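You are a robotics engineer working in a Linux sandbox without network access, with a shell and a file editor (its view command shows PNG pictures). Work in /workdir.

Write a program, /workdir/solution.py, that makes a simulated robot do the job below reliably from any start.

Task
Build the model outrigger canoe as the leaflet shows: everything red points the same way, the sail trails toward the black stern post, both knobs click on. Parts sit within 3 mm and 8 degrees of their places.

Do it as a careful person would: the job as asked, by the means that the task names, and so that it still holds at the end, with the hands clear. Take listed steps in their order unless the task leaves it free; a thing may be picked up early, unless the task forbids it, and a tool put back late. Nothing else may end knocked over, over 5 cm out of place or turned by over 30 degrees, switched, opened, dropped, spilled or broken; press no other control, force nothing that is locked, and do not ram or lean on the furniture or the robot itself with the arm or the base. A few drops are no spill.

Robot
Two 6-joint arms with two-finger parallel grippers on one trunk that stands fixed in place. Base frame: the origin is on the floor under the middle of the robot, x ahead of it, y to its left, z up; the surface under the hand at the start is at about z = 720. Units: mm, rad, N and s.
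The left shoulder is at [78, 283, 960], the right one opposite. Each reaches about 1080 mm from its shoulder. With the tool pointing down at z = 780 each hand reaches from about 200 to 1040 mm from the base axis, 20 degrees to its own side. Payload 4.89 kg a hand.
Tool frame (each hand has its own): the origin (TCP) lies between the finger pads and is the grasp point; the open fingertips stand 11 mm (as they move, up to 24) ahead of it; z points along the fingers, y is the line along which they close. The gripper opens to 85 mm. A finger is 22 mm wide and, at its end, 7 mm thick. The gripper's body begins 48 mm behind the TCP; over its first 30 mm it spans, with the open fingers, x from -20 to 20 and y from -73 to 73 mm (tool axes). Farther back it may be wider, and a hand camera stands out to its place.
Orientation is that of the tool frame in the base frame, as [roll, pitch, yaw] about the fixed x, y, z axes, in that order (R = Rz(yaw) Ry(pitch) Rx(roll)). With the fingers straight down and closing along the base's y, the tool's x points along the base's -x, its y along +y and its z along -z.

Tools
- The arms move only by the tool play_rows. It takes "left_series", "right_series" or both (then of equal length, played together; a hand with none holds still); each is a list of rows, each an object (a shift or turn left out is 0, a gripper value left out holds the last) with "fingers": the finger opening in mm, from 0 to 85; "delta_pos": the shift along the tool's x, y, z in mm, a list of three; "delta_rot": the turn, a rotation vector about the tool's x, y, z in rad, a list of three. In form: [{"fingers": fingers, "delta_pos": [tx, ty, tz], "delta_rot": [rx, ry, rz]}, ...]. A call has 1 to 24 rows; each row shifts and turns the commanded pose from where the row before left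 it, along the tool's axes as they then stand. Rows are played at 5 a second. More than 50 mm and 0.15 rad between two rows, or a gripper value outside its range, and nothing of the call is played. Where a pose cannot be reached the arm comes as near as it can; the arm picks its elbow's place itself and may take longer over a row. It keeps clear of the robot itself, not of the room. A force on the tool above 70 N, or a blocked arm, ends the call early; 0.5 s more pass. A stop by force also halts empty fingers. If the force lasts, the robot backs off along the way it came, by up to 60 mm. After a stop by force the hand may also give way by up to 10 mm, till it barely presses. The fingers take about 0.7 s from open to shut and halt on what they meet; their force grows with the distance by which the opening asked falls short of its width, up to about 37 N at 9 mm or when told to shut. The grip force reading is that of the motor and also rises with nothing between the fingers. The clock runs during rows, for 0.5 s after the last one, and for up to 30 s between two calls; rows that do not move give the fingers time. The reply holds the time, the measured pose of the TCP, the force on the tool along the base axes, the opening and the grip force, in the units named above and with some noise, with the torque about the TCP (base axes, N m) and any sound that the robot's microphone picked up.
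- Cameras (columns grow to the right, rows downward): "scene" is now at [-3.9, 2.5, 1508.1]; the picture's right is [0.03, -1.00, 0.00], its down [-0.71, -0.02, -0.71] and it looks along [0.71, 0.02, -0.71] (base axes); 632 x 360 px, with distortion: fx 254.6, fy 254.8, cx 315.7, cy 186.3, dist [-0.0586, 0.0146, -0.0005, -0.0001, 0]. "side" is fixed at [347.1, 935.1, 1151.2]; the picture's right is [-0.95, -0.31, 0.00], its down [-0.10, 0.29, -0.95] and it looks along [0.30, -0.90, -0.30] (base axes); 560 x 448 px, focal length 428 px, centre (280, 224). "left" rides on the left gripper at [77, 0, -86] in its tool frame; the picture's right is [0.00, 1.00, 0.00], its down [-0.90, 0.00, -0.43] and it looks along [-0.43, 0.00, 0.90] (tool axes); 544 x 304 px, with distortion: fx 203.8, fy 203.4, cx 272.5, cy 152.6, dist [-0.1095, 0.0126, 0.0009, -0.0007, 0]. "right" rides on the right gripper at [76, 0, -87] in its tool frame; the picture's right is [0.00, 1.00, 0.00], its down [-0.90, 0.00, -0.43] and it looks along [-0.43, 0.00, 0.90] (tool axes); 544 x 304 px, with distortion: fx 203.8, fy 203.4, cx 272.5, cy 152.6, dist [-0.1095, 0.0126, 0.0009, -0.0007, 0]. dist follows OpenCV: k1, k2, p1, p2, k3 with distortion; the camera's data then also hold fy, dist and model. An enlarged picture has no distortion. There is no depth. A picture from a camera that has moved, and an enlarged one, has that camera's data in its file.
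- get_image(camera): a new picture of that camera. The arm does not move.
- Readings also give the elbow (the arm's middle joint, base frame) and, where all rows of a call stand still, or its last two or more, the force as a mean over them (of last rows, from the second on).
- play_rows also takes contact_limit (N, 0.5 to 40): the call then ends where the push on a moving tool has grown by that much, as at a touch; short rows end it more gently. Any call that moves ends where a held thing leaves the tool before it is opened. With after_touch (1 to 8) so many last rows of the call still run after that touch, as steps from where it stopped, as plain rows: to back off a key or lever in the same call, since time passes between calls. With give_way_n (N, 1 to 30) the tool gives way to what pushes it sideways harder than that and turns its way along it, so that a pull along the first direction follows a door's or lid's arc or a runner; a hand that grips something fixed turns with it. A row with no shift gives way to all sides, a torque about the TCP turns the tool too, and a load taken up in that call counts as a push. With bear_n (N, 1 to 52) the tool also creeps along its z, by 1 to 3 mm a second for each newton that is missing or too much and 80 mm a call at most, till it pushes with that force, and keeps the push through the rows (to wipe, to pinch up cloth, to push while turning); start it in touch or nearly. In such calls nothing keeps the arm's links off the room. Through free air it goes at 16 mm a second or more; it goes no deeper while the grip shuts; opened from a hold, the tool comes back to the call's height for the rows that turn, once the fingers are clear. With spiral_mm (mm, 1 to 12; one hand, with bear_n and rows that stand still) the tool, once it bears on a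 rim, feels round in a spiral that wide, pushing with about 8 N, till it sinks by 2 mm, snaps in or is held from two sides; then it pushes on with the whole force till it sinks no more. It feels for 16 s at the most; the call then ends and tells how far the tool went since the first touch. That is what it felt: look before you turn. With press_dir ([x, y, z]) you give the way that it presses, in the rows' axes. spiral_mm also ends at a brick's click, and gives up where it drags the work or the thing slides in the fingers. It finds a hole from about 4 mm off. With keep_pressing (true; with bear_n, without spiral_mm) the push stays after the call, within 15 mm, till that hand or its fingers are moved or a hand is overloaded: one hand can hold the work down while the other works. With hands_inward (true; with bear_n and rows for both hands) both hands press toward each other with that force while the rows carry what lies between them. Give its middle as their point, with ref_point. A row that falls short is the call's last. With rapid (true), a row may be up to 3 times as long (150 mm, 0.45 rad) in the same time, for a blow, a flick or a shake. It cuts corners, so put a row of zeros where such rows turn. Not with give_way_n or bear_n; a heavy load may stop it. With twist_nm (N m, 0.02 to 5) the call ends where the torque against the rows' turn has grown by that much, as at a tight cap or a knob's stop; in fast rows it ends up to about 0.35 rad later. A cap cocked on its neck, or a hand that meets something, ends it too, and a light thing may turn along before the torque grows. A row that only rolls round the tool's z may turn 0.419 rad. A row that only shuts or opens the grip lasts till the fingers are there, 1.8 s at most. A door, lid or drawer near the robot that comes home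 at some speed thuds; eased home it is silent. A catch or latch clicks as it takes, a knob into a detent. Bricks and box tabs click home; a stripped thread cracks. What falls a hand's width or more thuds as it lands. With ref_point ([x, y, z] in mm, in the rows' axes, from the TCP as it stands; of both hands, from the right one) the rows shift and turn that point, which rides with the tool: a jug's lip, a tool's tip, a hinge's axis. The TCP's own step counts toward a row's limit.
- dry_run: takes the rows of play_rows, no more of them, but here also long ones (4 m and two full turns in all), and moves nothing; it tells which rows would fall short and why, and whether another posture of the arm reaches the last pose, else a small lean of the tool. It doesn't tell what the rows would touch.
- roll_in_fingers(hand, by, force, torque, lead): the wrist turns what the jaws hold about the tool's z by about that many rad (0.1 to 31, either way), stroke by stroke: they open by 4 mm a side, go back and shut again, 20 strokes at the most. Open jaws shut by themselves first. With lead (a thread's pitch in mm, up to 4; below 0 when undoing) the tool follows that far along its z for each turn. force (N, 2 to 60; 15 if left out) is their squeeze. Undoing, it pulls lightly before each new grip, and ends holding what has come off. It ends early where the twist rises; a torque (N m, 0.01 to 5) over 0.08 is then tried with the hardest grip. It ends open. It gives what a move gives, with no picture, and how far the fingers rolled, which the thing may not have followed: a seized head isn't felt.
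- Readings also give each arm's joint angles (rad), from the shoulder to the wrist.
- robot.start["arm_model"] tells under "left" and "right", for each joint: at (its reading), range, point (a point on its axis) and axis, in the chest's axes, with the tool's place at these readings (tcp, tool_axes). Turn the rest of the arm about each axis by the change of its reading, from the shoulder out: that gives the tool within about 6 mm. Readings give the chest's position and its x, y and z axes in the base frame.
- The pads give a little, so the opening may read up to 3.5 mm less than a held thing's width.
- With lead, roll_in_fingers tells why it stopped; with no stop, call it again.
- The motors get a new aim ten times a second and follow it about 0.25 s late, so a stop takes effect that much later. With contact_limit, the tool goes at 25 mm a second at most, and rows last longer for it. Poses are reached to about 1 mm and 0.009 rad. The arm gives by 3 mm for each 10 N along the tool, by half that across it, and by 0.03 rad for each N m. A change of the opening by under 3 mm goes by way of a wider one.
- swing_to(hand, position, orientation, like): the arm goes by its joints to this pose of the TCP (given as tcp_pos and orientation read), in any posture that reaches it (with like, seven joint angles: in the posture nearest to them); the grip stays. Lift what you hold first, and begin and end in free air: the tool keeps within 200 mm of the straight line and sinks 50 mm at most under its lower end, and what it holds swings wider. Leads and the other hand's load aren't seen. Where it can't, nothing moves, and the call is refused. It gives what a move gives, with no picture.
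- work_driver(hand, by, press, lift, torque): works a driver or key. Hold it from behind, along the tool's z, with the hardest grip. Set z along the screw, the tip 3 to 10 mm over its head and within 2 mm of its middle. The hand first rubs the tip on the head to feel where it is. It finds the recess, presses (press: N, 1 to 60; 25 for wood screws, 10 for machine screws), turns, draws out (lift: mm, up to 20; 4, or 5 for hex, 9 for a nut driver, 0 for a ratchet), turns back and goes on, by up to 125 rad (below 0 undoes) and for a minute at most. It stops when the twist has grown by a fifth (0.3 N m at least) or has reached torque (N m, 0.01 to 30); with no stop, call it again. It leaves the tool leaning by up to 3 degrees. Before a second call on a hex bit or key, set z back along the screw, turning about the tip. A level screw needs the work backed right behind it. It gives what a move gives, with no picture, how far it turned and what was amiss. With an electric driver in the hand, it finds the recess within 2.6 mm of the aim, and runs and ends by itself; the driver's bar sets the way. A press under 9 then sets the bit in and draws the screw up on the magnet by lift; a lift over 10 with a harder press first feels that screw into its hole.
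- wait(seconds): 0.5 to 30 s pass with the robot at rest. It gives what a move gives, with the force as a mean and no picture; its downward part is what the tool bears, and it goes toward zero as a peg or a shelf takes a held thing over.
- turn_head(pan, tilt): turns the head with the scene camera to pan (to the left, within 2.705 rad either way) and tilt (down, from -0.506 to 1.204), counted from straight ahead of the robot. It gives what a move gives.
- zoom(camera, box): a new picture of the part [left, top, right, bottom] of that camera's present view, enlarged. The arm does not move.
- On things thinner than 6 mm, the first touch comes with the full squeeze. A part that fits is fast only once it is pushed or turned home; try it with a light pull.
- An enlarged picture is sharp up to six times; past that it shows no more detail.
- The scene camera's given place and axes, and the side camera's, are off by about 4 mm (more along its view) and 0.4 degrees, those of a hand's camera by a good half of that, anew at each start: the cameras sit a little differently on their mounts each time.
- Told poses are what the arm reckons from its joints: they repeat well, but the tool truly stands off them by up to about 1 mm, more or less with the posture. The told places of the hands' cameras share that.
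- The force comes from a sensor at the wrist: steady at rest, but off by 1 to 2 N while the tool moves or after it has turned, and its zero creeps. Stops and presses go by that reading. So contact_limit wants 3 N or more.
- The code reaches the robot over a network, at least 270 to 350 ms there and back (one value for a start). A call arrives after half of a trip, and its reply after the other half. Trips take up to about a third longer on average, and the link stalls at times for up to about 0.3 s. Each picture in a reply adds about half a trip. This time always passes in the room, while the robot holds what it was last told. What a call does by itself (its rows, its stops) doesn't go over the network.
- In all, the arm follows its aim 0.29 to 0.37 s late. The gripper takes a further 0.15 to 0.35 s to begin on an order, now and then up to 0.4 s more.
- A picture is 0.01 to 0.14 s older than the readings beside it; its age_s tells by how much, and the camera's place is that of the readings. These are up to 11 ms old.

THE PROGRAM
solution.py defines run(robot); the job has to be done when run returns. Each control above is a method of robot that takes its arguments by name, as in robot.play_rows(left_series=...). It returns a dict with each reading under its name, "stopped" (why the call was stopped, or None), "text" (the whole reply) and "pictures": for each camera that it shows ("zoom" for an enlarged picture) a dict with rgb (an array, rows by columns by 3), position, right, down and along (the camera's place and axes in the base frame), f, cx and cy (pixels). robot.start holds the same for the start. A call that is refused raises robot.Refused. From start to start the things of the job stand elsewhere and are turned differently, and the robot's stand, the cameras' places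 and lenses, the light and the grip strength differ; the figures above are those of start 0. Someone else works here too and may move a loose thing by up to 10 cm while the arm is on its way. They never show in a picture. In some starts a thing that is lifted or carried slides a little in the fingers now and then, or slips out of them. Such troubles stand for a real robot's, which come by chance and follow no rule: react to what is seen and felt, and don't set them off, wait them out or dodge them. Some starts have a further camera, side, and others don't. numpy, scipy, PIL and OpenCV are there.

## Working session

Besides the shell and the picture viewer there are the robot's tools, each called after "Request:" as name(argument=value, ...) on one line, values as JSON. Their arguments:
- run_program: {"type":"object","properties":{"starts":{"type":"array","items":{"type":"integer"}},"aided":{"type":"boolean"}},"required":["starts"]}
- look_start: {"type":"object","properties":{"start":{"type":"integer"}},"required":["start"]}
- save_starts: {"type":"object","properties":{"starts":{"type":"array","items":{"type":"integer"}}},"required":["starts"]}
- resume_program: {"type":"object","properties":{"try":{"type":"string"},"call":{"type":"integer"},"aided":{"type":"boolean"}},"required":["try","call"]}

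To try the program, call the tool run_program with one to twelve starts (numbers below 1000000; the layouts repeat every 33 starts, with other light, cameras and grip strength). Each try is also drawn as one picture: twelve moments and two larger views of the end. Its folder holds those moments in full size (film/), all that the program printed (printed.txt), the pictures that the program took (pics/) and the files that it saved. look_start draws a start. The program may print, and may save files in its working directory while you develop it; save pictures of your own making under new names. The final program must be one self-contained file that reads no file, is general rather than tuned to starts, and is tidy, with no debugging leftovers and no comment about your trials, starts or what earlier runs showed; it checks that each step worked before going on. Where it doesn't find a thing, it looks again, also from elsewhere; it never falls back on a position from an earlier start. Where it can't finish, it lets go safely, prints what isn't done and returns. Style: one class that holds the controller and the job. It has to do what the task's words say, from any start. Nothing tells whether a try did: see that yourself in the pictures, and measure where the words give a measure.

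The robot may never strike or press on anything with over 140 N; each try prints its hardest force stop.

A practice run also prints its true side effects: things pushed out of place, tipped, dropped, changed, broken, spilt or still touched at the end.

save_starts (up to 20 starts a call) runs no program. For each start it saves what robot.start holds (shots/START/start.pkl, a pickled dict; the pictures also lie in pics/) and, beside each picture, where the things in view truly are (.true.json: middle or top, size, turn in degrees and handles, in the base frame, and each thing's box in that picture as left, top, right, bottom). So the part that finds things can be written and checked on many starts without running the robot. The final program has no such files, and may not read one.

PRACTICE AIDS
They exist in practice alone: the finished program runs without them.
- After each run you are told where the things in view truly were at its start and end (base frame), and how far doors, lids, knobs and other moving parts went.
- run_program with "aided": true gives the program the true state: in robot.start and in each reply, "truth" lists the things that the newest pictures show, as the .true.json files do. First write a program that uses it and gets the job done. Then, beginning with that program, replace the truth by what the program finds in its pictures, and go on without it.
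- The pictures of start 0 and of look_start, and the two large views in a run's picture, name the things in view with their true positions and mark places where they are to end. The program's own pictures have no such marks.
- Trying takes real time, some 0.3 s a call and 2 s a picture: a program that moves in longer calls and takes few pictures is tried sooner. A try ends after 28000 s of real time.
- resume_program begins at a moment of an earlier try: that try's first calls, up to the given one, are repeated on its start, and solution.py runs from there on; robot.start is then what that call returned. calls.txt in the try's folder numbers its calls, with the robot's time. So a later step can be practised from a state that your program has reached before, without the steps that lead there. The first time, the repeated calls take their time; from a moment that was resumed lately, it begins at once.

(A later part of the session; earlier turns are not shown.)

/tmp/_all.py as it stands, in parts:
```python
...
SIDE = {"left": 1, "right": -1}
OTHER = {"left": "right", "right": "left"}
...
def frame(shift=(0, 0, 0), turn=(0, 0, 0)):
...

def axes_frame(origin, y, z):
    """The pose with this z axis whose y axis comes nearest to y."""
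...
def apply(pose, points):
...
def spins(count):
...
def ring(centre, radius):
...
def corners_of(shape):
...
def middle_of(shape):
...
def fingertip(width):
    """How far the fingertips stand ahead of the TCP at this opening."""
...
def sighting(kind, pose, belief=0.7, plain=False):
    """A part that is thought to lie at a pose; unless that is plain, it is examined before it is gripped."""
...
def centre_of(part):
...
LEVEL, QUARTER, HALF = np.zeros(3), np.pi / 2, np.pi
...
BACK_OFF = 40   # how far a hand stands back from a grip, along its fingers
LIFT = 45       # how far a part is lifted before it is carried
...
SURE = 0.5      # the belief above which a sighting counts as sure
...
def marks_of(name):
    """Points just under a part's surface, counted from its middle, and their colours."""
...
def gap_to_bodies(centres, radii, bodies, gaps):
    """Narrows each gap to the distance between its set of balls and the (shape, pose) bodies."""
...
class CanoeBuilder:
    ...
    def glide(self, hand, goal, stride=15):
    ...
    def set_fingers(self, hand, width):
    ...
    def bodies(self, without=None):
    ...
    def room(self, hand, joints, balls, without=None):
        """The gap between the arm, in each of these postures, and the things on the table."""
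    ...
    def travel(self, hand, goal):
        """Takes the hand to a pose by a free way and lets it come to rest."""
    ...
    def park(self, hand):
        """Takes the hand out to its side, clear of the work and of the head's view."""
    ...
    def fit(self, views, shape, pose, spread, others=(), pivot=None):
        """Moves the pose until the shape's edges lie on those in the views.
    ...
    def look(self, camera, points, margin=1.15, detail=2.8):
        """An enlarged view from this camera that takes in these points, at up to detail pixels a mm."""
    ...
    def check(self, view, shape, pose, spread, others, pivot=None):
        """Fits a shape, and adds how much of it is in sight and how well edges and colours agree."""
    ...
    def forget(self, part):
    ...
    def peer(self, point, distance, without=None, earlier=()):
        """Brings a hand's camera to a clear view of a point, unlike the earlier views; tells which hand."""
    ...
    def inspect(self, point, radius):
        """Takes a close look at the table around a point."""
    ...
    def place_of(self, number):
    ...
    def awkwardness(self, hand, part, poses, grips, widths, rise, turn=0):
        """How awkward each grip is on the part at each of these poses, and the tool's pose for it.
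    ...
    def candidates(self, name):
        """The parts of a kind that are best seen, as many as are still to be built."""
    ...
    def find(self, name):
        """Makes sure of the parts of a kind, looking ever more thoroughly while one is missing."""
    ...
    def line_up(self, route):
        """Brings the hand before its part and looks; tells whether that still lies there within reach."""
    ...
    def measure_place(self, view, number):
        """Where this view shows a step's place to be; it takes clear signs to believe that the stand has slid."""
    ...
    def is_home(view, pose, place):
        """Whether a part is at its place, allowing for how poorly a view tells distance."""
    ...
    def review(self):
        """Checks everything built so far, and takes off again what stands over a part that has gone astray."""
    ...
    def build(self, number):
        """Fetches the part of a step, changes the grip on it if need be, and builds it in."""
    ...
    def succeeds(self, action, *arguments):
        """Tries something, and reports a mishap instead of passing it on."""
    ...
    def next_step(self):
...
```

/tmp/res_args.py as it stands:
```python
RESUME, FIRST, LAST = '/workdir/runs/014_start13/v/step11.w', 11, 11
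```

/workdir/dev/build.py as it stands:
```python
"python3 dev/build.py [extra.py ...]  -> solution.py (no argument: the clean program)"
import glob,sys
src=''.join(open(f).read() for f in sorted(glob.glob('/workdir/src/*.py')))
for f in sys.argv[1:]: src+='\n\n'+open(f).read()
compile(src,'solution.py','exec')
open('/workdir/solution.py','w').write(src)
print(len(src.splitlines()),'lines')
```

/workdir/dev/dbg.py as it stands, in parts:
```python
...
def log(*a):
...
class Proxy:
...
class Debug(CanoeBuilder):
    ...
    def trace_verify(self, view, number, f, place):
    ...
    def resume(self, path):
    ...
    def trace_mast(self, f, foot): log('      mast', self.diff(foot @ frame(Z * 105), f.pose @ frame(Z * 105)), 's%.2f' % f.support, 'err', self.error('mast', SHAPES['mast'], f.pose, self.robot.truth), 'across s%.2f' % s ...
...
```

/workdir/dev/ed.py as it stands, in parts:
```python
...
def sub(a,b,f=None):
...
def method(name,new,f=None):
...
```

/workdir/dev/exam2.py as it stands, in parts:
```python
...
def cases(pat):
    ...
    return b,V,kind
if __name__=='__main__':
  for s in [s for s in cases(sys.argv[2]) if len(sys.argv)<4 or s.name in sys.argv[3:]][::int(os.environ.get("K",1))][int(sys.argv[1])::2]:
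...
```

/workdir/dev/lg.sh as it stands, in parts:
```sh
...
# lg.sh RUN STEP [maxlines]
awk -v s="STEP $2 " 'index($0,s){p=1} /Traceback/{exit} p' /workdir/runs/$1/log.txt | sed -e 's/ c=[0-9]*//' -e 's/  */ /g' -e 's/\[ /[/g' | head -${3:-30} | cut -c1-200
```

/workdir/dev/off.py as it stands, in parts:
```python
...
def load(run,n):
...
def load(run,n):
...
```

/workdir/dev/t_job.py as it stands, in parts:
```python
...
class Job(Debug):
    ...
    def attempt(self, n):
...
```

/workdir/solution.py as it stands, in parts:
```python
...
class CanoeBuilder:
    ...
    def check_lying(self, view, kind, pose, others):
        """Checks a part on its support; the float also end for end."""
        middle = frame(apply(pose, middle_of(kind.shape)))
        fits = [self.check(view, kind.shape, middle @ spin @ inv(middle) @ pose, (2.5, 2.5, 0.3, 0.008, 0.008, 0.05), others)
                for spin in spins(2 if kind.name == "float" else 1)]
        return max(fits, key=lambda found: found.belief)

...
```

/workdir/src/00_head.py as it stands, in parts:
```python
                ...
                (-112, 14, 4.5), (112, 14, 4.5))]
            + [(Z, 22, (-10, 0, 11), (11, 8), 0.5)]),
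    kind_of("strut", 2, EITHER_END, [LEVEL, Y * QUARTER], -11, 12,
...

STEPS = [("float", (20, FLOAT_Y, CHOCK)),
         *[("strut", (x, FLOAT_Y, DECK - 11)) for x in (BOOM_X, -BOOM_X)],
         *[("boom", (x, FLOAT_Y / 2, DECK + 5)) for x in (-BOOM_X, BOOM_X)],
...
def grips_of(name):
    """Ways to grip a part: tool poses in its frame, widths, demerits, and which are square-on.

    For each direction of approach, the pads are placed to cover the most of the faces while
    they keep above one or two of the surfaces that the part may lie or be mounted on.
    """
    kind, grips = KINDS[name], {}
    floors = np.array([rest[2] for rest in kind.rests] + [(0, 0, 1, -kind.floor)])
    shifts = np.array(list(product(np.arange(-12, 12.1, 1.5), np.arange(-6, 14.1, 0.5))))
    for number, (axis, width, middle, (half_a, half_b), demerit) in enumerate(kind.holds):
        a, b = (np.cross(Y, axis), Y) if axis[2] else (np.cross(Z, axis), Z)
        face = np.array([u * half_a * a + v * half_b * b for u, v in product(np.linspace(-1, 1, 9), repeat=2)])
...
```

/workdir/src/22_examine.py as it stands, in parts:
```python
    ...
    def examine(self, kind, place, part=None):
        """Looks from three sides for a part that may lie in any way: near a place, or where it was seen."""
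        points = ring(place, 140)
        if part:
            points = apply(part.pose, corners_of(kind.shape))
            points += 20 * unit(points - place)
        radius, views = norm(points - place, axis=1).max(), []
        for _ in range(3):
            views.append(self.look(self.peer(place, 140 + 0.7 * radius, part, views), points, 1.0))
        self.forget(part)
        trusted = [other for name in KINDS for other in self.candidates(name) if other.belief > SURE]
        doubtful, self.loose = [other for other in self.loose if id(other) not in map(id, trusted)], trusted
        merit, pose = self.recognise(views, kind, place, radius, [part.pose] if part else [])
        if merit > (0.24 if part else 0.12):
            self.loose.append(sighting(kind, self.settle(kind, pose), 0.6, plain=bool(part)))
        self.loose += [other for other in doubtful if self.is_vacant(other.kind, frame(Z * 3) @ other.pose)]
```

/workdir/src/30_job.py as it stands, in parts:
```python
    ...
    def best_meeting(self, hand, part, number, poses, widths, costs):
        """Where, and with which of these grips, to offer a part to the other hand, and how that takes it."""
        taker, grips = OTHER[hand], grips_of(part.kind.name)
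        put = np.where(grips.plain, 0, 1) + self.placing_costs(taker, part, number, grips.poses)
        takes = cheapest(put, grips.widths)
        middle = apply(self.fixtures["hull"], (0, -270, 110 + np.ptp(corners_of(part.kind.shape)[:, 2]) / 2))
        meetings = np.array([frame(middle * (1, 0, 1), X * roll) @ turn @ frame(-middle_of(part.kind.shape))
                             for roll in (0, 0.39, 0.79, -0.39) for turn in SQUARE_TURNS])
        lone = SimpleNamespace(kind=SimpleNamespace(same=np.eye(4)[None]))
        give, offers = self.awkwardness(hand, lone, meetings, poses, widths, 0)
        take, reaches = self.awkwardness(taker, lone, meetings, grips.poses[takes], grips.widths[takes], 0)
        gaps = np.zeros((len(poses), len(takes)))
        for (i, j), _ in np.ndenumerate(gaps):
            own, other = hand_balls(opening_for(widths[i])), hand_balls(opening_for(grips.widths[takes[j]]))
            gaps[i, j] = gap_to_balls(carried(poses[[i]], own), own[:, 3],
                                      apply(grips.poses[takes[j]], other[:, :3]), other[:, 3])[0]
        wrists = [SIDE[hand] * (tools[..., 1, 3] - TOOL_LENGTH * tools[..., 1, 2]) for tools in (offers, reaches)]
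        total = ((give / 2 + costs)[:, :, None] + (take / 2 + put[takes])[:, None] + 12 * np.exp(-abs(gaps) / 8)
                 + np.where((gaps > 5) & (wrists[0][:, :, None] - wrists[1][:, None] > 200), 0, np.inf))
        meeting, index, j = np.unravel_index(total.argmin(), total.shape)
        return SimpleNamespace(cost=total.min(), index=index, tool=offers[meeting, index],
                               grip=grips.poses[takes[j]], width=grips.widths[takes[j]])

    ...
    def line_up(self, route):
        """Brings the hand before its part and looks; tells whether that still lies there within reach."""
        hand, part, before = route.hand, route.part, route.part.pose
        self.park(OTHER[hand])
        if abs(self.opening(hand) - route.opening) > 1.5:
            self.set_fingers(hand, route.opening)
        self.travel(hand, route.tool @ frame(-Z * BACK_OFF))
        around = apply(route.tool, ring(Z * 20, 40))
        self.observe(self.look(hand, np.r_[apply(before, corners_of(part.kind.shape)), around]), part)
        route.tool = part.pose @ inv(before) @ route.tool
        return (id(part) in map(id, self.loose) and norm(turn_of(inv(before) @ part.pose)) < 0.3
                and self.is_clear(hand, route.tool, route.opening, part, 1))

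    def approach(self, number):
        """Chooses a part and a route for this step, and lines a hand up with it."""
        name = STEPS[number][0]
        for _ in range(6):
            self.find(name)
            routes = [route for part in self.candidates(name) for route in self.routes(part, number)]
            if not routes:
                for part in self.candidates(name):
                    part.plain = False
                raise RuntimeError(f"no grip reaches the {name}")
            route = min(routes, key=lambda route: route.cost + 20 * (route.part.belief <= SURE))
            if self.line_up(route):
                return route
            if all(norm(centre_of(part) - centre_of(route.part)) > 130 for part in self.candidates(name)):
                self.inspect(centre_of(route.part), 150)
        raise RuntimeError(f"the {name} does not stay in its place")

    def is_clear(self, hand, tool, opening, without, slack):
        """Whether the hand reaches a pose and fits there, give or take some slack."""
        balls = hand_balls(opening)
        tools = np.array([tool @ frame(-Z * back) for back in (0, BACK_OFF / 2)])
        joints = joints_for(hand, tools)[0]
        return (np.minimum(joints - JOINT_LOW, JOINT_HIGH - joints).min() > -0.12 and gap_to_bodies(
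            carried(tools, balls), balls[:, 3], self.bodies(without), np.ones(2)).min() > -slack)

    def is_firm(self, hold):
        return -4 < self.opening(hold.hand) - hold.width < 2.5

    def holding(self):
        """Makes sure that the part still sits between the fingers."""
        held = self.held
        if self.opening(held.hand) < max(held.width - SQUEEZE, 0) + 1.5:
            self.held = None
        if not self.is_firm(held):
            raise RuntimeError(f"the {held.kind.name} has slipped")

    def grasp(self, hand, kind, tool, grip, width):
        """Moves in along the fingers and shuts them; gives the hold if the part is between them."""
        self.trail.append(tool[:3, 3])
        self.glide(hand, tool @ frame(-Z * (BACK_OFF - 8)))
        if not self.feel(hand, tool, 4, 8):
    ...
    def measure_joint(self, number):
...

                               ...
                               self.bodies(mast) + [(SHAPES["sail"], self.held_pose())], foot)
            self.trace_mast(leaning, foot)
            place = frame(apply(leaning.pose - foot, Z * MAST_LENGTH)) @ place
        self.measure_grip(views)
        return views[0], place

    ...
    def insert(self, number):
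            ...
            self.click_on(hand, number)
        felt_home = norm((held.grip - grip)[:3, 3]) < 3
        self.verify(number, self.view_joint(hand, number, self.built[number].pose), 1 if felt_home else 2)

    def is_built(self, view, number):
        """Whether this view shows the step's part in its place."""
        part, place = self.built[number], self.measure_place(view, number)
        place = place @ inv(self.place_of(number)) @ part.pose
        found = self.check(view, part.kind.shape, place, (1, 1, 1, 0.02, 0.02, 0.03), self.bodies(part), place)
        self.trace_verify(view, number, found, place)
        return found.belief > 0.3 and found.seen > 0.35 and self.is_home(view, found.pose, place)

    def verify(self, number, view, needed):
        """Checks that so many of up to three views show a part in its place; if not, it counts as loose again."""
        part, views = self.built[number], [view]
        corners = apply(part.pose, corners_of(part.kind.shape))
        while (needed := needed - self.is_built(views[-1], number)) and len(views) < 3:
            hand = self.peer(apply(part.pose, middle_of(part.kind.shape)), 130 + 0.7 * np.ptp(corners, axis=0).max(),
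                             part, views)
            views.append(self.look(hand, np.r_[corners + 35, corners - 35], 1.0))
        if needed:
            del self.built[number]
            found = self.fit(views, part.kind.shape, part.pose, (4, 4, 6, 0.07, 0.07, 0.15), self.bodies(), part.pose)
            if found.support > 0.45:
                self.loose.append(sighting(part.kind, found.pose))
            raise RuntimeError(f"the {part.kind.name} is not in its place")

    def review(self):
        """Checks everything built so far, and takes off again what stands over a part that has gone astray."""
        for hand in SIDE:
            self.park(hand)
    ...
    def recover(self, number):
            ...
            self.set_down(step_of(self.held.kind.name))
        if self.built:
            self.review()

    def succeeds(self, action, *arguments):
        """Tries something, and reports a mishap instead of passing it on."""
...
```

```bash
cd /workdir && cat > /tmp/e.py <<'E'
exec(open('/workdir/dev/ed.py').read())
sub('''            + [(Z, 22, (-10, 0, 11), (11, 8), 0.5)]),''','''            + [(Z, 22, (x, 0, 11), (11, 8), demerit) for x, demerit in ((-10, 0.5), (-80, 3), (80, 3))]),''')
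sub('''        if merit > (0.24 if part else 0.12):
''','''        confirmed = part and part.belief > 0.65 and norm(apply(pose - part.pose, corners), axis=1).max() < 5
        if merit > (0 if confirmed else 0.24 if part else 0.12):
''')
sub('''        points = ring(place, 140)
        if part:
            points = apply(part.pose, corners_of(kind.shape))
''','''        corners, points = corners_of(kind.shape), ring(place, 140)
        if part:
            points = apply(part.pose, corners)
''')
sub('''            self.trace_mast(leaning, foot)
''','''            self.trace_mast(leaning, foot)
            if leaning.support < 0.2:
                raise RuntimeError("the mast is not in its place")
''')
sub('''        felt_home = norm((held.grip - grip)[:3, 3]) < 3
''','''        felt_home = kind.name != "sail" and norm((held.grip - grip)[:3, 3]) < 3
''')
method('is_built','''
    def is_built(self, view, number):
        """Whether this view shows the step's part in its place; None if that place is hidden."""
        part, place = self.built[number], self.measure_place(view, number)
        place = place @ inv(self.place_of(number)) @ part.pose
        found = self.check(view, part.kind.shape, place, (1, 1, 1, 0.02, 0.02, 0.03), self.bodies(part), place)
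        self.trace_verify(view, number, found, place)
        return None if found.seen < 0.35 else found.belief > 0.3 and self.is_home(view, found.pose, place)
''')
method('verify','''
    def verify(self, number, view, needed):
        """Checks that so many of up to three views show a part in its place; if not, it counts as loose again."""
        part, views, verdicts = self.built[number], [view], [self.is_built(view, number)]
        corners = apply(part.pose, corners_of(part.kind.shape))
        while verdicts.count(True) < needed and len(views) < 3:
            hand = self.peer(centre_of(part), 130 + 0.7 * np.ptp(corners, axis=0).max(), part, views)
            views.append(self.look(hand, np.r_[corners + 35, corners - 35], 1.0))
            verdicts.append(self.is_built(views[-1], number))
        if verdicts.count(True) < needed and False in verdicts:
            del self.built[number]
            fits = [self.fit(views, part.kind.shape, pose, (4, 4, 6, 0.07, 0.07, 0.15), self.bodies(), pose)
                    for pose in part.pose @ spins(16 if part.kind.name == "sail" else 1)]
            found = max(fits, key=lambda found: found.support)
            if found.support > 0.4:
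                self.loose.append(sighting(part.kind, found.pose))
            raise RuntimeError(f"the {part.kind.name} is not in its place")
''')
sub('''        if self.built:
            self.review()
''','''        if self.built:
            self.succeeds(self.find, STEPS[number][0])
            self.review()
''')
method('approach','''
    def approach(self, number):
        """Chooses a part and a route for this step, and lines a hand up with it."""
        name = STEPS[number][0]
        for _ in range(6):
            self.find(name)
            parts = self.candidates(name)
            routes = [route for part in parts for route in self.routes(part, number)]
            if not routes:
                if name in self.upset:
                    self.drag(parts[0])
                for part in parts:
                    part.plain = False
                self.upset[name] = [centre_of(parts[0])]
                continue
            route = min(routes, key=lambda route: route.cost + 20 * (route.part.belief <= SURE))
            if self.line_up(route):
                return route
            if all(norm(centre_of(part) - centre_of(route.part)) > 130 for part in self.candidates(name)):
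                self.inspect(centre_of(route.part), 150)
        raise RuntimeError(f"no grip reaches the {name}")

    def drag(self, part):
        """Presses the shut fingers on a part that no grip reaches, and drags it toward more room."""
        marks = apply(part.pose, marks_of(part.kind.name)[0] + middle_of(part.kind.shape))
        pulls, shares = ring(LEVEL, 45), np.array([0, 0.15, 0.4, 0.7, 1])
        swept = (marks + shares[:, None, None, None] * pulls[:, None]).reshape(-1, 1, 3)
        tight, wide = (gap_to_bodies(swept, [radius], self.bodies(part), np.full(len(swept), 99.0))
                       .reshape(len(shares), len(pulls), -1) for radius in (0, 40))
        merits = (wide[-1].mean(1) - (tight < -1).sum((0, 2)) - pulls[:, 0] / 8
                  + self.random.uniform(0, 6, len(pulls)))
        tools = np.array([axes_frame(mark + Z * 5, self.random.normal(size=3), self.random.normal(-Z, 0.3))
                          for mark in np.repeat(marks, 25, 0)]) @ frame(-Z * fingertip(0))
        lever = np.repeat(norm(marks - marks.mean(0), axis=1), 25)
        for pull, hand in product(pulls[np.argsort(-merits)[:4]], sorted(SIDE, reverse=bool(marks[0, 1] < 0))):
            costs = self.awkwardness(hand, LONE, [frame(pull * share) for share in shares], tools,
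                                     np.full(len(tools), -10), LIFT)[0].mean(0) + lever / 20
            if np.isfinite(costs.min()):
                tool = tools[costs.argmin()]
                self.park(OTHER[hand])
                self.set_fingers(hand, 0)
                self.travel(hand, tool @ frame(-Z * BACK_OFF))
                self.feel(hand, tool, 4, 4) or self.feel(hand, frame(Z * -9) @ tool, 1, 4)
                self.feel(hand, frame(pull - Z) @ self.aim[hand], 3, 7)
                self.glide(hand, self.aim[hand] @ frame(-Z * BACK_OFF), 8)
                return self.forget(part)
''')
sub('''        lone = SimpleNamespace(kind=SimpleNamespace(same=np.eye(4)[None]))
        give, offers = self.awkwardness(hand, lone, meetings, poses, widths, 0)
        take, reaches = self.awkwardness(taker, lone, meetings,''','''        give, offers = self.awkwardness(hand, LONE, meetings, poses, widths, 0)
        take, reaches = self.awkwardness(taker, LONE, meetings,''')
sub('''
STEPS = [("float",''','''# Stands for a part where grips are to be judged just as they are given.
LONE = SimpleNamespace(kind=SimpleNamespace(same=np.eye(4)[None]))

STEPS = [("float",''')
E
python3 /tmp/e.py; cat > /tmp/a.py <<'E'
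exec(open('/workdir/dev/exam2.py').read().split("if __name__")[0])
for run,k in (('019_start107',0),('019_start109',10)):
    s=[c for c in cases(run) if not c.wide][-1]
    L=views(run); b=load(run,L[L.index(s.n)+1])[0]
    part=b.candidates(s.name)[0]; t0=time.time()
    if k==0: print(run,[(r.hand,round(r.cost,1),r.change and r.change.__name__,r.width,r.grip[:3,3].round(2).tolist()) for r in b.routes(part,k)],time.time()-t0)
    for m in ('park','set_fingers','forget','glide'): setattr(b,m,lambda *a:0)
    b.travel=lambda h,g:print(h,'z',g[:3,2],'y',g[:3,1])
    def feel(h,g,*a): b.aim[h]=g; print('   feel',apply(g,Z*fingertip(0))-centre_of(part))
    b.feel=feel
    for _ in range(3): t0=time.time(); b.drag(part); print(time.time()-t0)
E
OMP_NUM_THREADS=1 python3 /tmp/a.py
```

```text
019_start107 [('right', np.float64(27.0), 'hand_over', np.int64(22), [94.71, -22.55, 11.0]), ('right', np.float64(60.9), 'set_down', np.int64(22), [94.71, -22.55, 11.0])] 11.709506273269653
right z [ 0.12 -0.1  -0.99] y [-0.98 -0.17 -0.1 ]
   feel [26.35 72.45 15.79]
   feel [26.35 72.45  6.79]
   feel [ 48.85 111.42   5.79]
0.5549881458282471
right z [ 0.07 -0.02 -1.  ] y [-0.08  1.   -0.02]
   feel [-16.14 -86.67  15.27]
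   feel [-16.14 -86.67   6.27]
   feel [ -38.64 -125.64    5.27]
0.6838569641113281
right z [ 0.25  0.11 -0.96] y [0.48 0.85 0.22]
   feel [-16.14 -86.67  15.27]
   feel [-16.14 -86.67   6.27]
   feel [ -38.64 -125.64    5.27]
0.7395446300506592
left z [-0.27 -0.02 -0.96] y [-0.01 -1.    0.03]
   feel [-0.23 31.04  7.45]
   feel [-0.23 31.04 -1.55]
   feel [22.27 -7.93 -2.55]
5.6758668422698975
left z [-0.14 -0.08 -0.99] y [-0.16  0.99 -0.06]
   feel [ 1.35 26.14  6.76]
   feel [ 1.35 26.14 -2.24]
   feel [46.35 26.14 -3.24]
0.8360531330108643
left z [-0.19 -0.   -0.98] y [-0.02 -1.    0.01]
   feel [-0.09 34.42  7.43]
   feel [-0.09 34.42 -1.57]
   feel [44.91 34.42 -2.57]
0.9599578380584717
```

```bash
cd /workdir && cat dev/t_res.py; for s in 109 107 99 102 104 106 100; do echo $s $(grep -E "STEP|DROP" runs/019_start$s/log.txt | sed -e 's/ t=.*\] / /' -e 's/ row.*//' | tail -9 | paste -sd' '); done
```

```text
def run(robot):
    b = Job(robot); b.resume(RESUME); tried = []
    try:
        while (n := b.next_step()) is not None and n <= LAST and tried.count(n) < TRIES:
            tried.append(n); b.attempt(n)
        for hand in SIDE: b.succeeds(b.park, hand)
    except KeyboardInterrupt: print('TIME CAP')
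    except Exception:
        log(traceback.format_exc()); print('CRASHED')
109 [182 DROPPING prow board [201 STEP 8 prow board [236 STEP 9 stern post [254 STEP 10 mast [262 DROPPING mast [279 STEP 10 mast [357 STEP 10 mast [381 STEP 10 mast [405 STEP 10 mast
107 [26 STEP 0 float [34 DROPPING float [45 STEP 0 float [76 STEP 0 float [92 STEP 0 float [108 STEP 0 float
99 [132 STEP 5 knob [150 STEP 6 knob [167 STEP 7 seat [184 STEP 8 prow board [213 STEP 9 stern post [222 DROPPING stern post [238 STEP 9 stern post [455 STEP 9 stern post [646 STEP 9 stern post
102 [130 STEP 5 knob [148 STEP 6 knob [165 STEP 7 seat [182 STEP 8 prow board [211 STEP 9 stern post [222 DROPPING stern post [239 STEP 9 stern post [421 STEP 9 stern post [616 STEP 9 stern post
104 [119 STEP 5 knob [136 STEP 6 knob [153 STEP 7 seat [170 STEP 8 prow board [200 STEP 9 stern post [209 DROPPING stern post [225 STEP 9 stern post [416 STEP 9 stern post [605 STEP 9 stern post
106 [213 STEP 7 seat [236 STEP 8 prow board [263 STEP 8 prow board [299 STEP 9 stern post [310 DROPPING stern post [326 STEP 9 stern post [451 STEP 9 stern post [535 STEP 9 stern post [650 STEP 9 stern post
100 [307 STEP 9 stern post [327 STEP 10 mast [335 DROPPING mast [351 STEP 10 mast [375 STEP 11 sail [418 STEP 11 sail [556 STEP 7 seat [598 STEP 7 seat [690 STEP 7 seat
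```

```bash
cd /workdir && cat > dev/t_res.py <<'E'
def run(robot):
    def away(path):
        s = pickle.load(open(path, 'rb'))['state']
        return sum(norm(np.subtract(s[h + '_tcp_pos'], robot.start[h + '_tcp_pos'])) + 50 * norm(np.subtract(s[h + '_joint angles'], robot.start[h + '_joint angles'])) for h in SIDE) + abs(s['time_s'] - robot.start['time_s'])
    path, LAST = min(RESUME, key=lambda r: away(r[0])) if len(RESUME) > 1 else RESUME[0]
    b = Job.__new__(Job); b.robot = Proxy(robot); b.random = np.random.default_rng(0); os.makedirs('v', exist_ok=True)
    b.resume(path); tried = []; log(path)
    try:
        while (n := b.next_step()) is not None and n <= LAST and tried.count(n) < 3:
            tried.append(n); b.attempt(n)
        for hand in SIDE: b.succeeds(b.park, hand)
    except KeyboardInterrupt: print('TIME CAP')
    except Exception:
        log(traceback.format_exc()); print('CRASHED')
E
cat > dev/res.sh <<'E'
#!/bin/bash
# res.sh RUN CALL LAST [RUN CALL LAST ...]: builds a program that goes on from the STEP checkpoint at that call
cd /workdir; echo "RESUME = []" > /tmp/res_args.py
while [ $# -gt 0 ]; do echo "RESUME.append(('/workdir/runs/$1/v/at$2.w', $3))" >> /tmp/res_args.py; grep "^\[$2 .*STEP" runs/$1/log.txt; grep "^ *$2[ :.]" runs/$1/calls.txt | cut -c1-80; shift 3; done
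python3 dev/build.py dev/dbg.py dev/t_job.py /tmp/res_args.py dev/t_res.py $EXTRA
E
bash dev/res.sh 019_start109 357 10 019_start107 76 0 019_start99 238 9 019_start102 239 9 019_start104 225 9 019_start106 326 9 019_start100 418 11; grep -A12 "^--- 418 " runs/019_start100/texts.txt | cut -c1-200
```

```text
[357 t=895 c=191] STEP 10 mast
357 895.4 s zoom
[76 t=212 c=124] STEP 0 float
76 230.3 s zoom
[238 t=534 c=55] STEP 9 stern post
238 534.5 s zoom
[239 t=566 c=67] STEP 9 stern post
239 566.0 s zoom
[225 t=502 c=68] STEP 9 stern post
225 502.5 s zoom
[326 t=753 c=149] STEP 9 stern post
326 753.7 s zoom
[418 t=988 c=179] STEP 11 sail
418 988.0 s zoom
2183 lines
--- 418 zoom {'camera': 'left', 'box': [139.9, 37.0, 385.4, 174.2]} 
2.03 times; it has an f, cx and cy of its own
--- 419 play_rows {} 
time_s: 993.0
left_tcp_pos: [731.9, 146.3, 1070.4]
left_orientation: [3.002, -0.539, -0.48]
left_contact_force: [-0.5, 4.7, -2.0]
left_ft_torque: [-0.8, -0.14, -0.31]
left_grip_width: 26.0
left_gripper_force: 0.1
left_joint angles: [0.091, 0.321, 0.0, 1.592, 2.368, 1.243, 2.791]
left_elbow: [192.8, 401.0, 1363.2]
right_tcp_pos: [500.2, -599.9, 990.3]
```

```bash
cd /workdir && python3 - <<'E'
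s=open('dev/t_res.py').read()
s=s.replace('''        s = pickle.load(open(path, 'rb'))['state']
''','''        if 'time_s' not in robot.start:
            f = os.path.dirname(path) + '/%03d.pkl' % int(os.path.basename(path)[2:-2])
            if not os.path.exists(f): return 1e9
            a, z = pickle.load(open(f, 'rb'))['pic'], robot.start['pictures']['zoom']
            return norm(np.subtract(a['position'], z['position'])) + abs(a['f'] - z['f']) + abs(a['cx'] - z['cx'])
        s = pickle.load(open(path, 'rb'))['state']
''')
open('dev/t_res.py','w').write(s)
E
bash dev/res.sh 019_start109 357 10 019_start107 76 0 019_start99 238 9 019_start102 239 9 019_start104 225 9 019_start106 326 9 019_start100 418 11 | tail -1
```

```text
2188 lines
```

Request:
resume_program(try="019_start109", call=357, aided=true)

```text
start 109: the program ran to its end; ended at 1017 s after 31 calls; force stops 0; side effects: none; picture: runs/020_start109/film.png
truly, at the start (base frame, mm): outrigger float middle [572.0, -428.0, 731.0], turned 9.0 degrees; strut middle [559.0, 267.0, 743.0], turned 109.0 degrees; boom middle [699.0, -301.0, 725.0], turned -88.0 degrees; strut middle [517.0, 185.0, 743.0], turned -65.0 degrees; boom middle [564.0, -251.0, 725.0], turned -87.0 degrees; canoe seat middle [522.0, -151.0, 724.0], turned 81.0 degrees; prow board middle [480.0, 260.0, 726.0], turned -5.0 degrees; stern post middle [814.0, 319.0, 779.0], turned -83.0 degrees; mast middle [703.0, 322.0, 777.0], turned -83.0 degrees; sail middle [872.0, 344.0, 855.0], turned -83.0 degrees; boom knob middle [843.0, -438.0, 728.0], turned 135.0 degrees; boom knob middle [833.0, -208.0, 728.0], turned -96.0 degrees; parts block middle [763.0, 329.0, 746.0], turned -83.0 degrees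; canoe hull middle [685.0, -30.0, 764.0], turned -90.0 degrees
truly, at the end (base frame, mm): outrigger float middle [620.0, -50.0, 755.0], turned -90.0 degrees; strut middle [619.0, 40.0, 777.0], turned -165.0 degrees; boom middle [677.0, -100.0, 793.0], turned -90.0 degrees; strut middle [620.0, -100.0, 777.0], turned -84.0 degrees; boom middle [677.0, 40.0, 793.0], turned -90.0 degrees; canoe seat middle [735.0, -4.0, 792.0], turned 90.0 degrees; prow board middle [735.0, -204.0, 798.0], turned -90.0 degrees; stern post middle [734.0, 135.0, 825.0], turned -90.0 degrees; mast middle [735.0, -56.0, 816.0], turned 60.0 degrees; sail middle [873.0, 344.0, 855.0], turned -84.0 degrees; boom knob middle [734.0, 40.0, 807.0], turned 21.0 degrees; boom knob middle [734.0, -100.0, 807.0], turned -75.0 degrees; pink coral middle [609.0, -573.0, 753.0], turned -90.0 degrees; green coral middle [609.0, -517.0, 749.0], turned -90.0 degrees; ballast weight middle [590.0, -665.0, 728.0], turned -90.0 degrees; yellow coral middle [663.0, -573.0, 761.0], turned -40.0 degrees
```

Request:
resume_program(try="019_start107", call=76, aided=true)

```text
start 107: the program ran to its end; ended at 350 s after 39 calls; force stops 0; side effects: none; picture: runs/021_start107/film.png
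truly, at the start (base frame, mm): outrigger float middle [934.0, -411.0, 731.0], turned -159.0 degrees; strut middle [510.0, 257.0, 743.0], turned -101.0 degrees; boom middle [732.0, -391.0, 725.0], turned 168.0 degrees; strut middle [599.0, 164.0, 743.0], turned 165.0 degrees; boom middle [580.0, -229.0, 725.0], turned 16.0 degrees; canoe seat middle [885.0, -285.0, 724.0], turned -101.0 degrees; prow board middle [778.0, 404.0, 726.0], turned -126.0 degrees; stern post middle [801.0, 260.0, 779.0], turned -86.0 degrees; mast middle [691.0, 268.0, 777.0], turned -86.0 degrees; sail middle [860.0, 281.0, 855.0], turned -86.0 degrees; boom knob middle [886.0, -159.0, 728.0], turned 29.0 degrees; boom knob middle [662.0, -278.0, 728.0], turned 116.0 degrees; parts block middle [751.0, 271.0, 746.0], turned -86.0 degrees; canoe hull middle [735.0, -30.0, 764.0], turned -90.0 degrees
truly, at the end (base frame, mm): outrigger float middle [670.0, -50.0, 755.0], turned -90.0 degrees; strut middle [510.0, 257.0, 743.0], turned -101.0 degrees; boom middle [732.0, -391.0, 725.0], turned 168.0 degrees; strut middle [599.0, 164.0, 743.0], turned 165.0 degrees; boom middle [580.0, -229.0, 725.0], turned 16.0 degrees; canoe seat middle [885.0, -285.0, 724.0], turned -101.0 degrees; prow board middle [778.0, 404.0, 726.0], turned -126.0 degrees; stern post middle [801.0, 260.0, 779.0], turned -86.0 degrees; mast middle [691.0, 268.0, 777.0], turned -86.0 degrees; sail middle [860.0, 281.0, 855.0], turned -86.0 degrees; boom knob middle [886.0, -159.0, 728.0], turned 29.0 degrees; boom knob middle [662.0, -278.0, 728.0], turned 116.0 degrees; pink coral middle [659.0, -573.0, 753.0], turned -90.0 degrees; green coral middle [659.0, -517.0, 749.0], turned -90.0 degrees; ballast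 weight middle [640.0, -665.0, 728.0], turned -90.0 degrees; yellow coral middle [713.0, -573.0, 761.0], turned -40.0 degrees
```

```bash
cd /workdir; for r in $(ls runs | tail -2); do echo $r; grep -v "^ *fixture\|^ *hull\|^ *block\|^ *leaflet\|^ *rack\|VERIFY True.*s0.[67]" runs/$r/log.txt | sed -e 's/ c=[0-9]*//' -e 's/  */ /g' | cut -c1-170 | head -30; done
```

```text
020_start109
/workdir/runs/019_start109/v/at357.w
[0 t=0] STEP 10 mast
[9 t=924] EXAMINED mast close [772. 19. 738.] merits ['0.85', '0.84'] at [771.8 19.5 739.4] up [-0.3 0.9 -0. ] flat err [-0.2 0.5 0.4] yaw -180 tilt 90
[13 t=967] PICK mast left cost 28.9 None w 10 tilt 37 at [771.2 16.2 737.8] b 0.91 err [-0.8 -2.8 -1.2]
[16 t=974] grasped left w 9.5 miss [-0.4,0.4,-0.1] [0.3,0.1,-0.1]° F [0.5, 0.3, 0.8]
[21 t=986] hand [-2.5,0.0,-2.3] [0.2,0.2,-0.2]° s0.76 w 9.5 err0 [ 4.4 1.5 -1.2] err [ 1.2 0.8 -2.5] yaw 60 tilt 179 | hull [-0.7,-2.1,-0.1] s0.84
 off [1.3,-0.9,32.6] [0.0,0.0,0.0]° F [0.2, -0.2, 0.4]
[24 t=995] hand [0.0,0.0,-0.1] [0.0,-0.1,0.1]° s0.71 w 9.5 err0 [ 0.6 0.9 -3.1] err [ 0.6 0.8 -3. ] yaw 60 tilt 178 | hull [-0.4,0.4,0.3] s0.80
 off [0.7,-0.7,-3.3] [0.2,-0.1,-0.1]° F [0.0, 0.5, 1.7]
021_start107
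/workdir/runs/019_start107/v/at76.w
[0 t=0] STEP 0 float
[6 t=244] EXAMINED float close [ 850. -148. 731.] merits ['0.66', '0.05'] at [ 849.4 -148.4 730.4] up [-0. -0.9 0.3] err [ 0.4 -0.4 -0.6] yaw -105 tilt 69
[9 t=280] PICK float right cost 28.5 hand_over w 22 tilt 26 at [ 850. -148.6 730.5] b 0.60 err [ 1. -0.6 -0.5]
[12 t=287] grasped right w 23.2 miss [-0.2,-0.1,-0.3] [-0.2,-0.2,0.2]° F [0.4, -0.6, 0.6]
[19 t=303] hand [1.1,4.9,-0.9] [-1.9,-0.3,2.9]° s0.75 w 22.7 err0 [-0. -3.3 -4.1] err [ 0. -0.8 0.4] yaw -3 tilt 36 
[22 t=310] grasped left w 25.6 miss [-0.5,0.3,0.2] [0.2,-0.1,-0.3]° F [0.0, -0.6, -0.6]
[28 t=325] hand [0.0,-0.3,-0.2] [0.0,0.4,-0.1]° s0.89 w 25.6 err0 [-0.9 0.7 -1. ] err [-1.2 0.6 -0.7] yaw -90 tilt 7 | hull [0.1,-0.4,0.1] s0.68
 off [-0.3,0.6,17.6] [-0.1,0.4,-0.1]° F [-0.1, 0.4, -0.6]
[31 t=330] hand [0.4,0.2,-0.4] [-0.1,1.1,0.3]° s0.90 w 24.3 err0 [ 0.1 0.6 -1.6] err [ 0.3 0.8 -1.2] yaw -90 tilt 2 | hull [0.0,0.0,0.2] s0.66
 off [-0.6,1.1,6.0] [0.2,1.2,-0.2]° F [-0.6, 0.6, -0.5]
[35 t=338] hand [0.4,0.1,-0.3] [0.1,1.2,-0.2]° s0.85 w 24.8 err0 [ 0.1 -0.2 -1. ] err [ 0.3 0. -0.6] yaw -90 tilt 0 | hull [0.0,0.1,0.2] s0.64
 off [0.2,0.0,-1.4] [0.0,1.0,0.1]° F [0.3, 0.7, 0.0]
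```

```bash
cd /workdir && cat dev/build.py; awk 'length>110 {print FILENAME":"FNR": "length}' src/*.py | wc -l; awk 'length>120 {print FILENAME":"FNR": "$0}' src/*.py; awk 'length>100' src/*.py | wc -l
```

```text
"python3 dev/build.py [extra.py ...]  -> solution.py (no argument: the clean program)"
import glob,sys
src=''.join(open(f).read() for f in sorted(glob.glob('/workdir/src/*.py')))
for f in sys.argv[1:]: src+='\n\n'+open(f).read()
compile(src,'solution.py','exec')
open('/workdir/solution.py','w').write(src)
print(len(src.splitlines()),'lines')
40
src/21_find.py:120:         fits = [self.check(view, kind.shape, middle @ spin @ inv(middle) @ pose, (2.5, 2.5, 0.3, 0.008, 0.008, 0.05), others)
176
```

```bash
cd /workdir && cat > dev/build.py <<'E'
"python3 dev/build.py [extra.py ...]  -> solution.py (no argument: the clean program, hooks stripped)"
import glob,sys,re
src=''.join(open(f).read() for f in sorted(glob.glob('/workdir/src/*.py')))
if len(sys.argv)==1: src=re.sub(r'^ *self\.(trace_\w+\(.*|last = found)\n','',src,flags=re.M)
for f in sys.argv[1:]: src+='\n\n'+open(f).read()
compile(src,'solution.py','exec')
open('/workdir/solution.py','w').write(src)
print(len(src.splitlines()),'lines')
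E
awk 'length>110 {print FILENAME":"FNR": "$0}' src/*.py | sed 's/src\///; s/_[a-z]*.py//'
```

```text
00:180:     solid(RED, [(x, y, z) for x, y in ((125.5, -16), (125.5, 16), (137.5, 0)) for z in (DECK - 1, DECK + 0.1)]),
00:503:         face = np.array([u * half_a * a + v * half_b * b for u, v in product(np.linspace(-1, 1, 9), repeat=2)])
10:116:         other, other_radii = self.arm_balls(OTHER[hand], self.joints(OTHER[hand]), self.load_balls(OTHER[hand]))
10:137:                 self.random.normal(size=(count, 6)) * self.random.uniform(0, scatter, (count, 1)) / JOINT_COST)
20:163:                 trust = nearness[index, nearest] * worth * min(1, 15 / len(lever)) / (0.07 + (0.22 * scale) ** 2)
21:58:             ground = cv2.medianBlur(np.pad(ground, ((12, 12), (12, 12), (0, 0)), "symmetric"), 25)[12:-12, 12:-12]
21:64:             view.votes = cv2.merge([pale, scarlet, ruddy - scarlet, ramp(-light, 0.6, 1.2) * (1 - ruddy - pale)])
21:81:             view.merits = 1.2 * votes + 0.6 * votes[..., :3].sum(2, keepdims=True) + 0.3 * votes[..., 3:] - 0.8
21:110:             agreement = min(1.0, 0.3 + 1.4 * votes[np.arange(len(votes)), np.minimum(colour, DARK) - 1].mean())
21:120:         fits = [self.check(view, kind.shape, middle @ spin @ inv(middle) @ pose, (2.5, 2.5, 0.3, 0.008, 0.008, 0.05), others)
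21:164:         coloured, dark = (cv2.morphologyEx((layer > 0.5).astype(np.uint8), cv2.MORPH_OPEN, brush[1:-1, 1:-1]) > 0
21:186:                 for _, pose in self.propose(view, kind.shape, ground @ rest, turns, place, known)[:min(len(turns), 3)]:
21:187:                     merit, pose = self.propose(view, kind.shape, pose, np.array([-2, 0, 2]) / count, place, known)[0]
21:195:                 if found.belief > max(0.45, best / merit) and found.seen > 0.6 and self.is_vacant(kind, found.pose):
21:197:                     part = sighting(kind, found.pose, found.belief * found.seen, usual and kind.name not in self.upset)
21:213:                 found = self.fit([view], FIXTURES[name], pose, (3, 3, 0.1, 1e-3, 1e-3, 0.01), self.bodies(name))
21:230:                 if found.seen > 0.6 and found.belief > 0.36 and self.is_vacant(KINDS[name], frame(Z * 6) @ found.pose):
21:253:             fits = [self.fit([view], shape, pose, (play, play, 0.1, 1e-3, 1e-3, play / 200), self.bodies(name))
21:275:         return "hull" in self.fixtures and (self.confirm_fixture(view, name, shape, poses) or self.confirm_fixture(
21:385:         taken = gap_to_bodies(sight[:, :1], [7], [(LEAFLET, self.fixtures["leaflet"])], np.ones(len(spots))) < 0
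22:27:         """Unlike poses in which a part best suits the clues: near one of its rests or, without one, anyhow."""
22:31:             turns = Rotation.from_rotvec(Z * random.uniform(-HALF, HALF, (3000, 1))).as_matrix() @ rest[:3, :3]
22:34:         for play, keep, brood in ((0, 60, 1), (8, 30, 40), (6, 20, 60), (4, 16, 80), (2.5, 16, 80), (1.5, 16, 80)):
22:64:             checks = [self.check(view, kind.shape, pose, (1, 1, 0.1, 1e-3, 1e-3, 1e-3), others) for view in views]
22:68:                             self.colour_merit(clues, apply(pose, marks + middle_of(kind.shape)), colours).mean()))
22:77:         spots = self.random.uniform((-1, -1, 0), 1, (60000, 3)) * (radius, radius, 90) + (*point[:2], self.table)
30:87:         wrists = [SIDE[hand] * (tools[..., 1, 3] - TOOL_LENGTH * tools[..., 1, 2]) for tools in (offers, reaches)]
30:88:         total = ((give / 2 + costs)[:, :, None] + (take / 2 + put[takes])[:, None] + 12 * np.exp(-abs(gaps) / 8)
30:97:         With a skew (turn, lean, nod) the open fingers stand askew to the part, and straighten it as they shut.
30:140:                             cost=cost, part=part, hand=hand, change=change, tool=tools[index], grip=poses[index],
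30:153:         return sorted((part for part in self.loose if part.kind.name == name), key=lambda part: -part.belief)[:wanted]
30:218:         for pull, hand in product(pulls[np.argsort(-merits)[:4]], sorted(SIDE, reverse=bool(marks[0, 1] < 0))):
30:279:         """Finds how the part sits between the fingers; it takes clear signs to believe in a slide or a spin."""
30:288:         fits = [self.fit(views, held.kind.shape, pose, spread, self.bodies(), pivot) for spread, pivot in guesses]
30:367:         """Where this view shows a step's place to be; it takes clear signs to believe that the stand has slid."""
30:402:         return norm(np.cross(miss, ray)) < 1.9 and abs(miss @ ray) < 5 and norm(turn_of(inv(place) @ pose)) < 0.09
30:496:         self.built[number] = sighting(kind, self.place_of(number) @ (SAG if kind.name == "sail" else np.eye(4)))
30:507:         found = self.check(view, part.kind.shape, place, (1, 1, 1, 0.02, 0.02, 0.03), self.bodies(part), place)
30:512:         """Checks that so many of up to three views show a part in its place; if not, it counts as loose again."""
30:529:         """Checks everything built so far, and takes off again what stands over a part that has gone astray."""
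```

```bash
cd /workdir && cat > /tmp/e.py <<'E'
exec(open('/workdir/dev/ed.py').read())
sub('''        middle = frame(apply(pose, middle_of(kind.shape)))
        fits = [self.check(view, kind.shape, middle @ spin @ inv(middle) @ pose, (2.5, 2.5, 0.3, 0.008, 0.008, 0.05), others)
''','''        middle, spread = frame(apply(pose, middle_of(kind.shape))), (2.5, 2.5, 0.3, 0.008, 0.008, 0.05)
        fits = [self.check(view, kind.shape, middle @ spin @ inv(middle) @ pose, spread, others)
''')
E
python3 /tmp/e.py; python3 dev/build.py; grep -n "trace_\|self.last" solution.py; mkdir -p dev/keep; cp solution.py dev/keep/clean_022.py
```

```text
2012 lines
```

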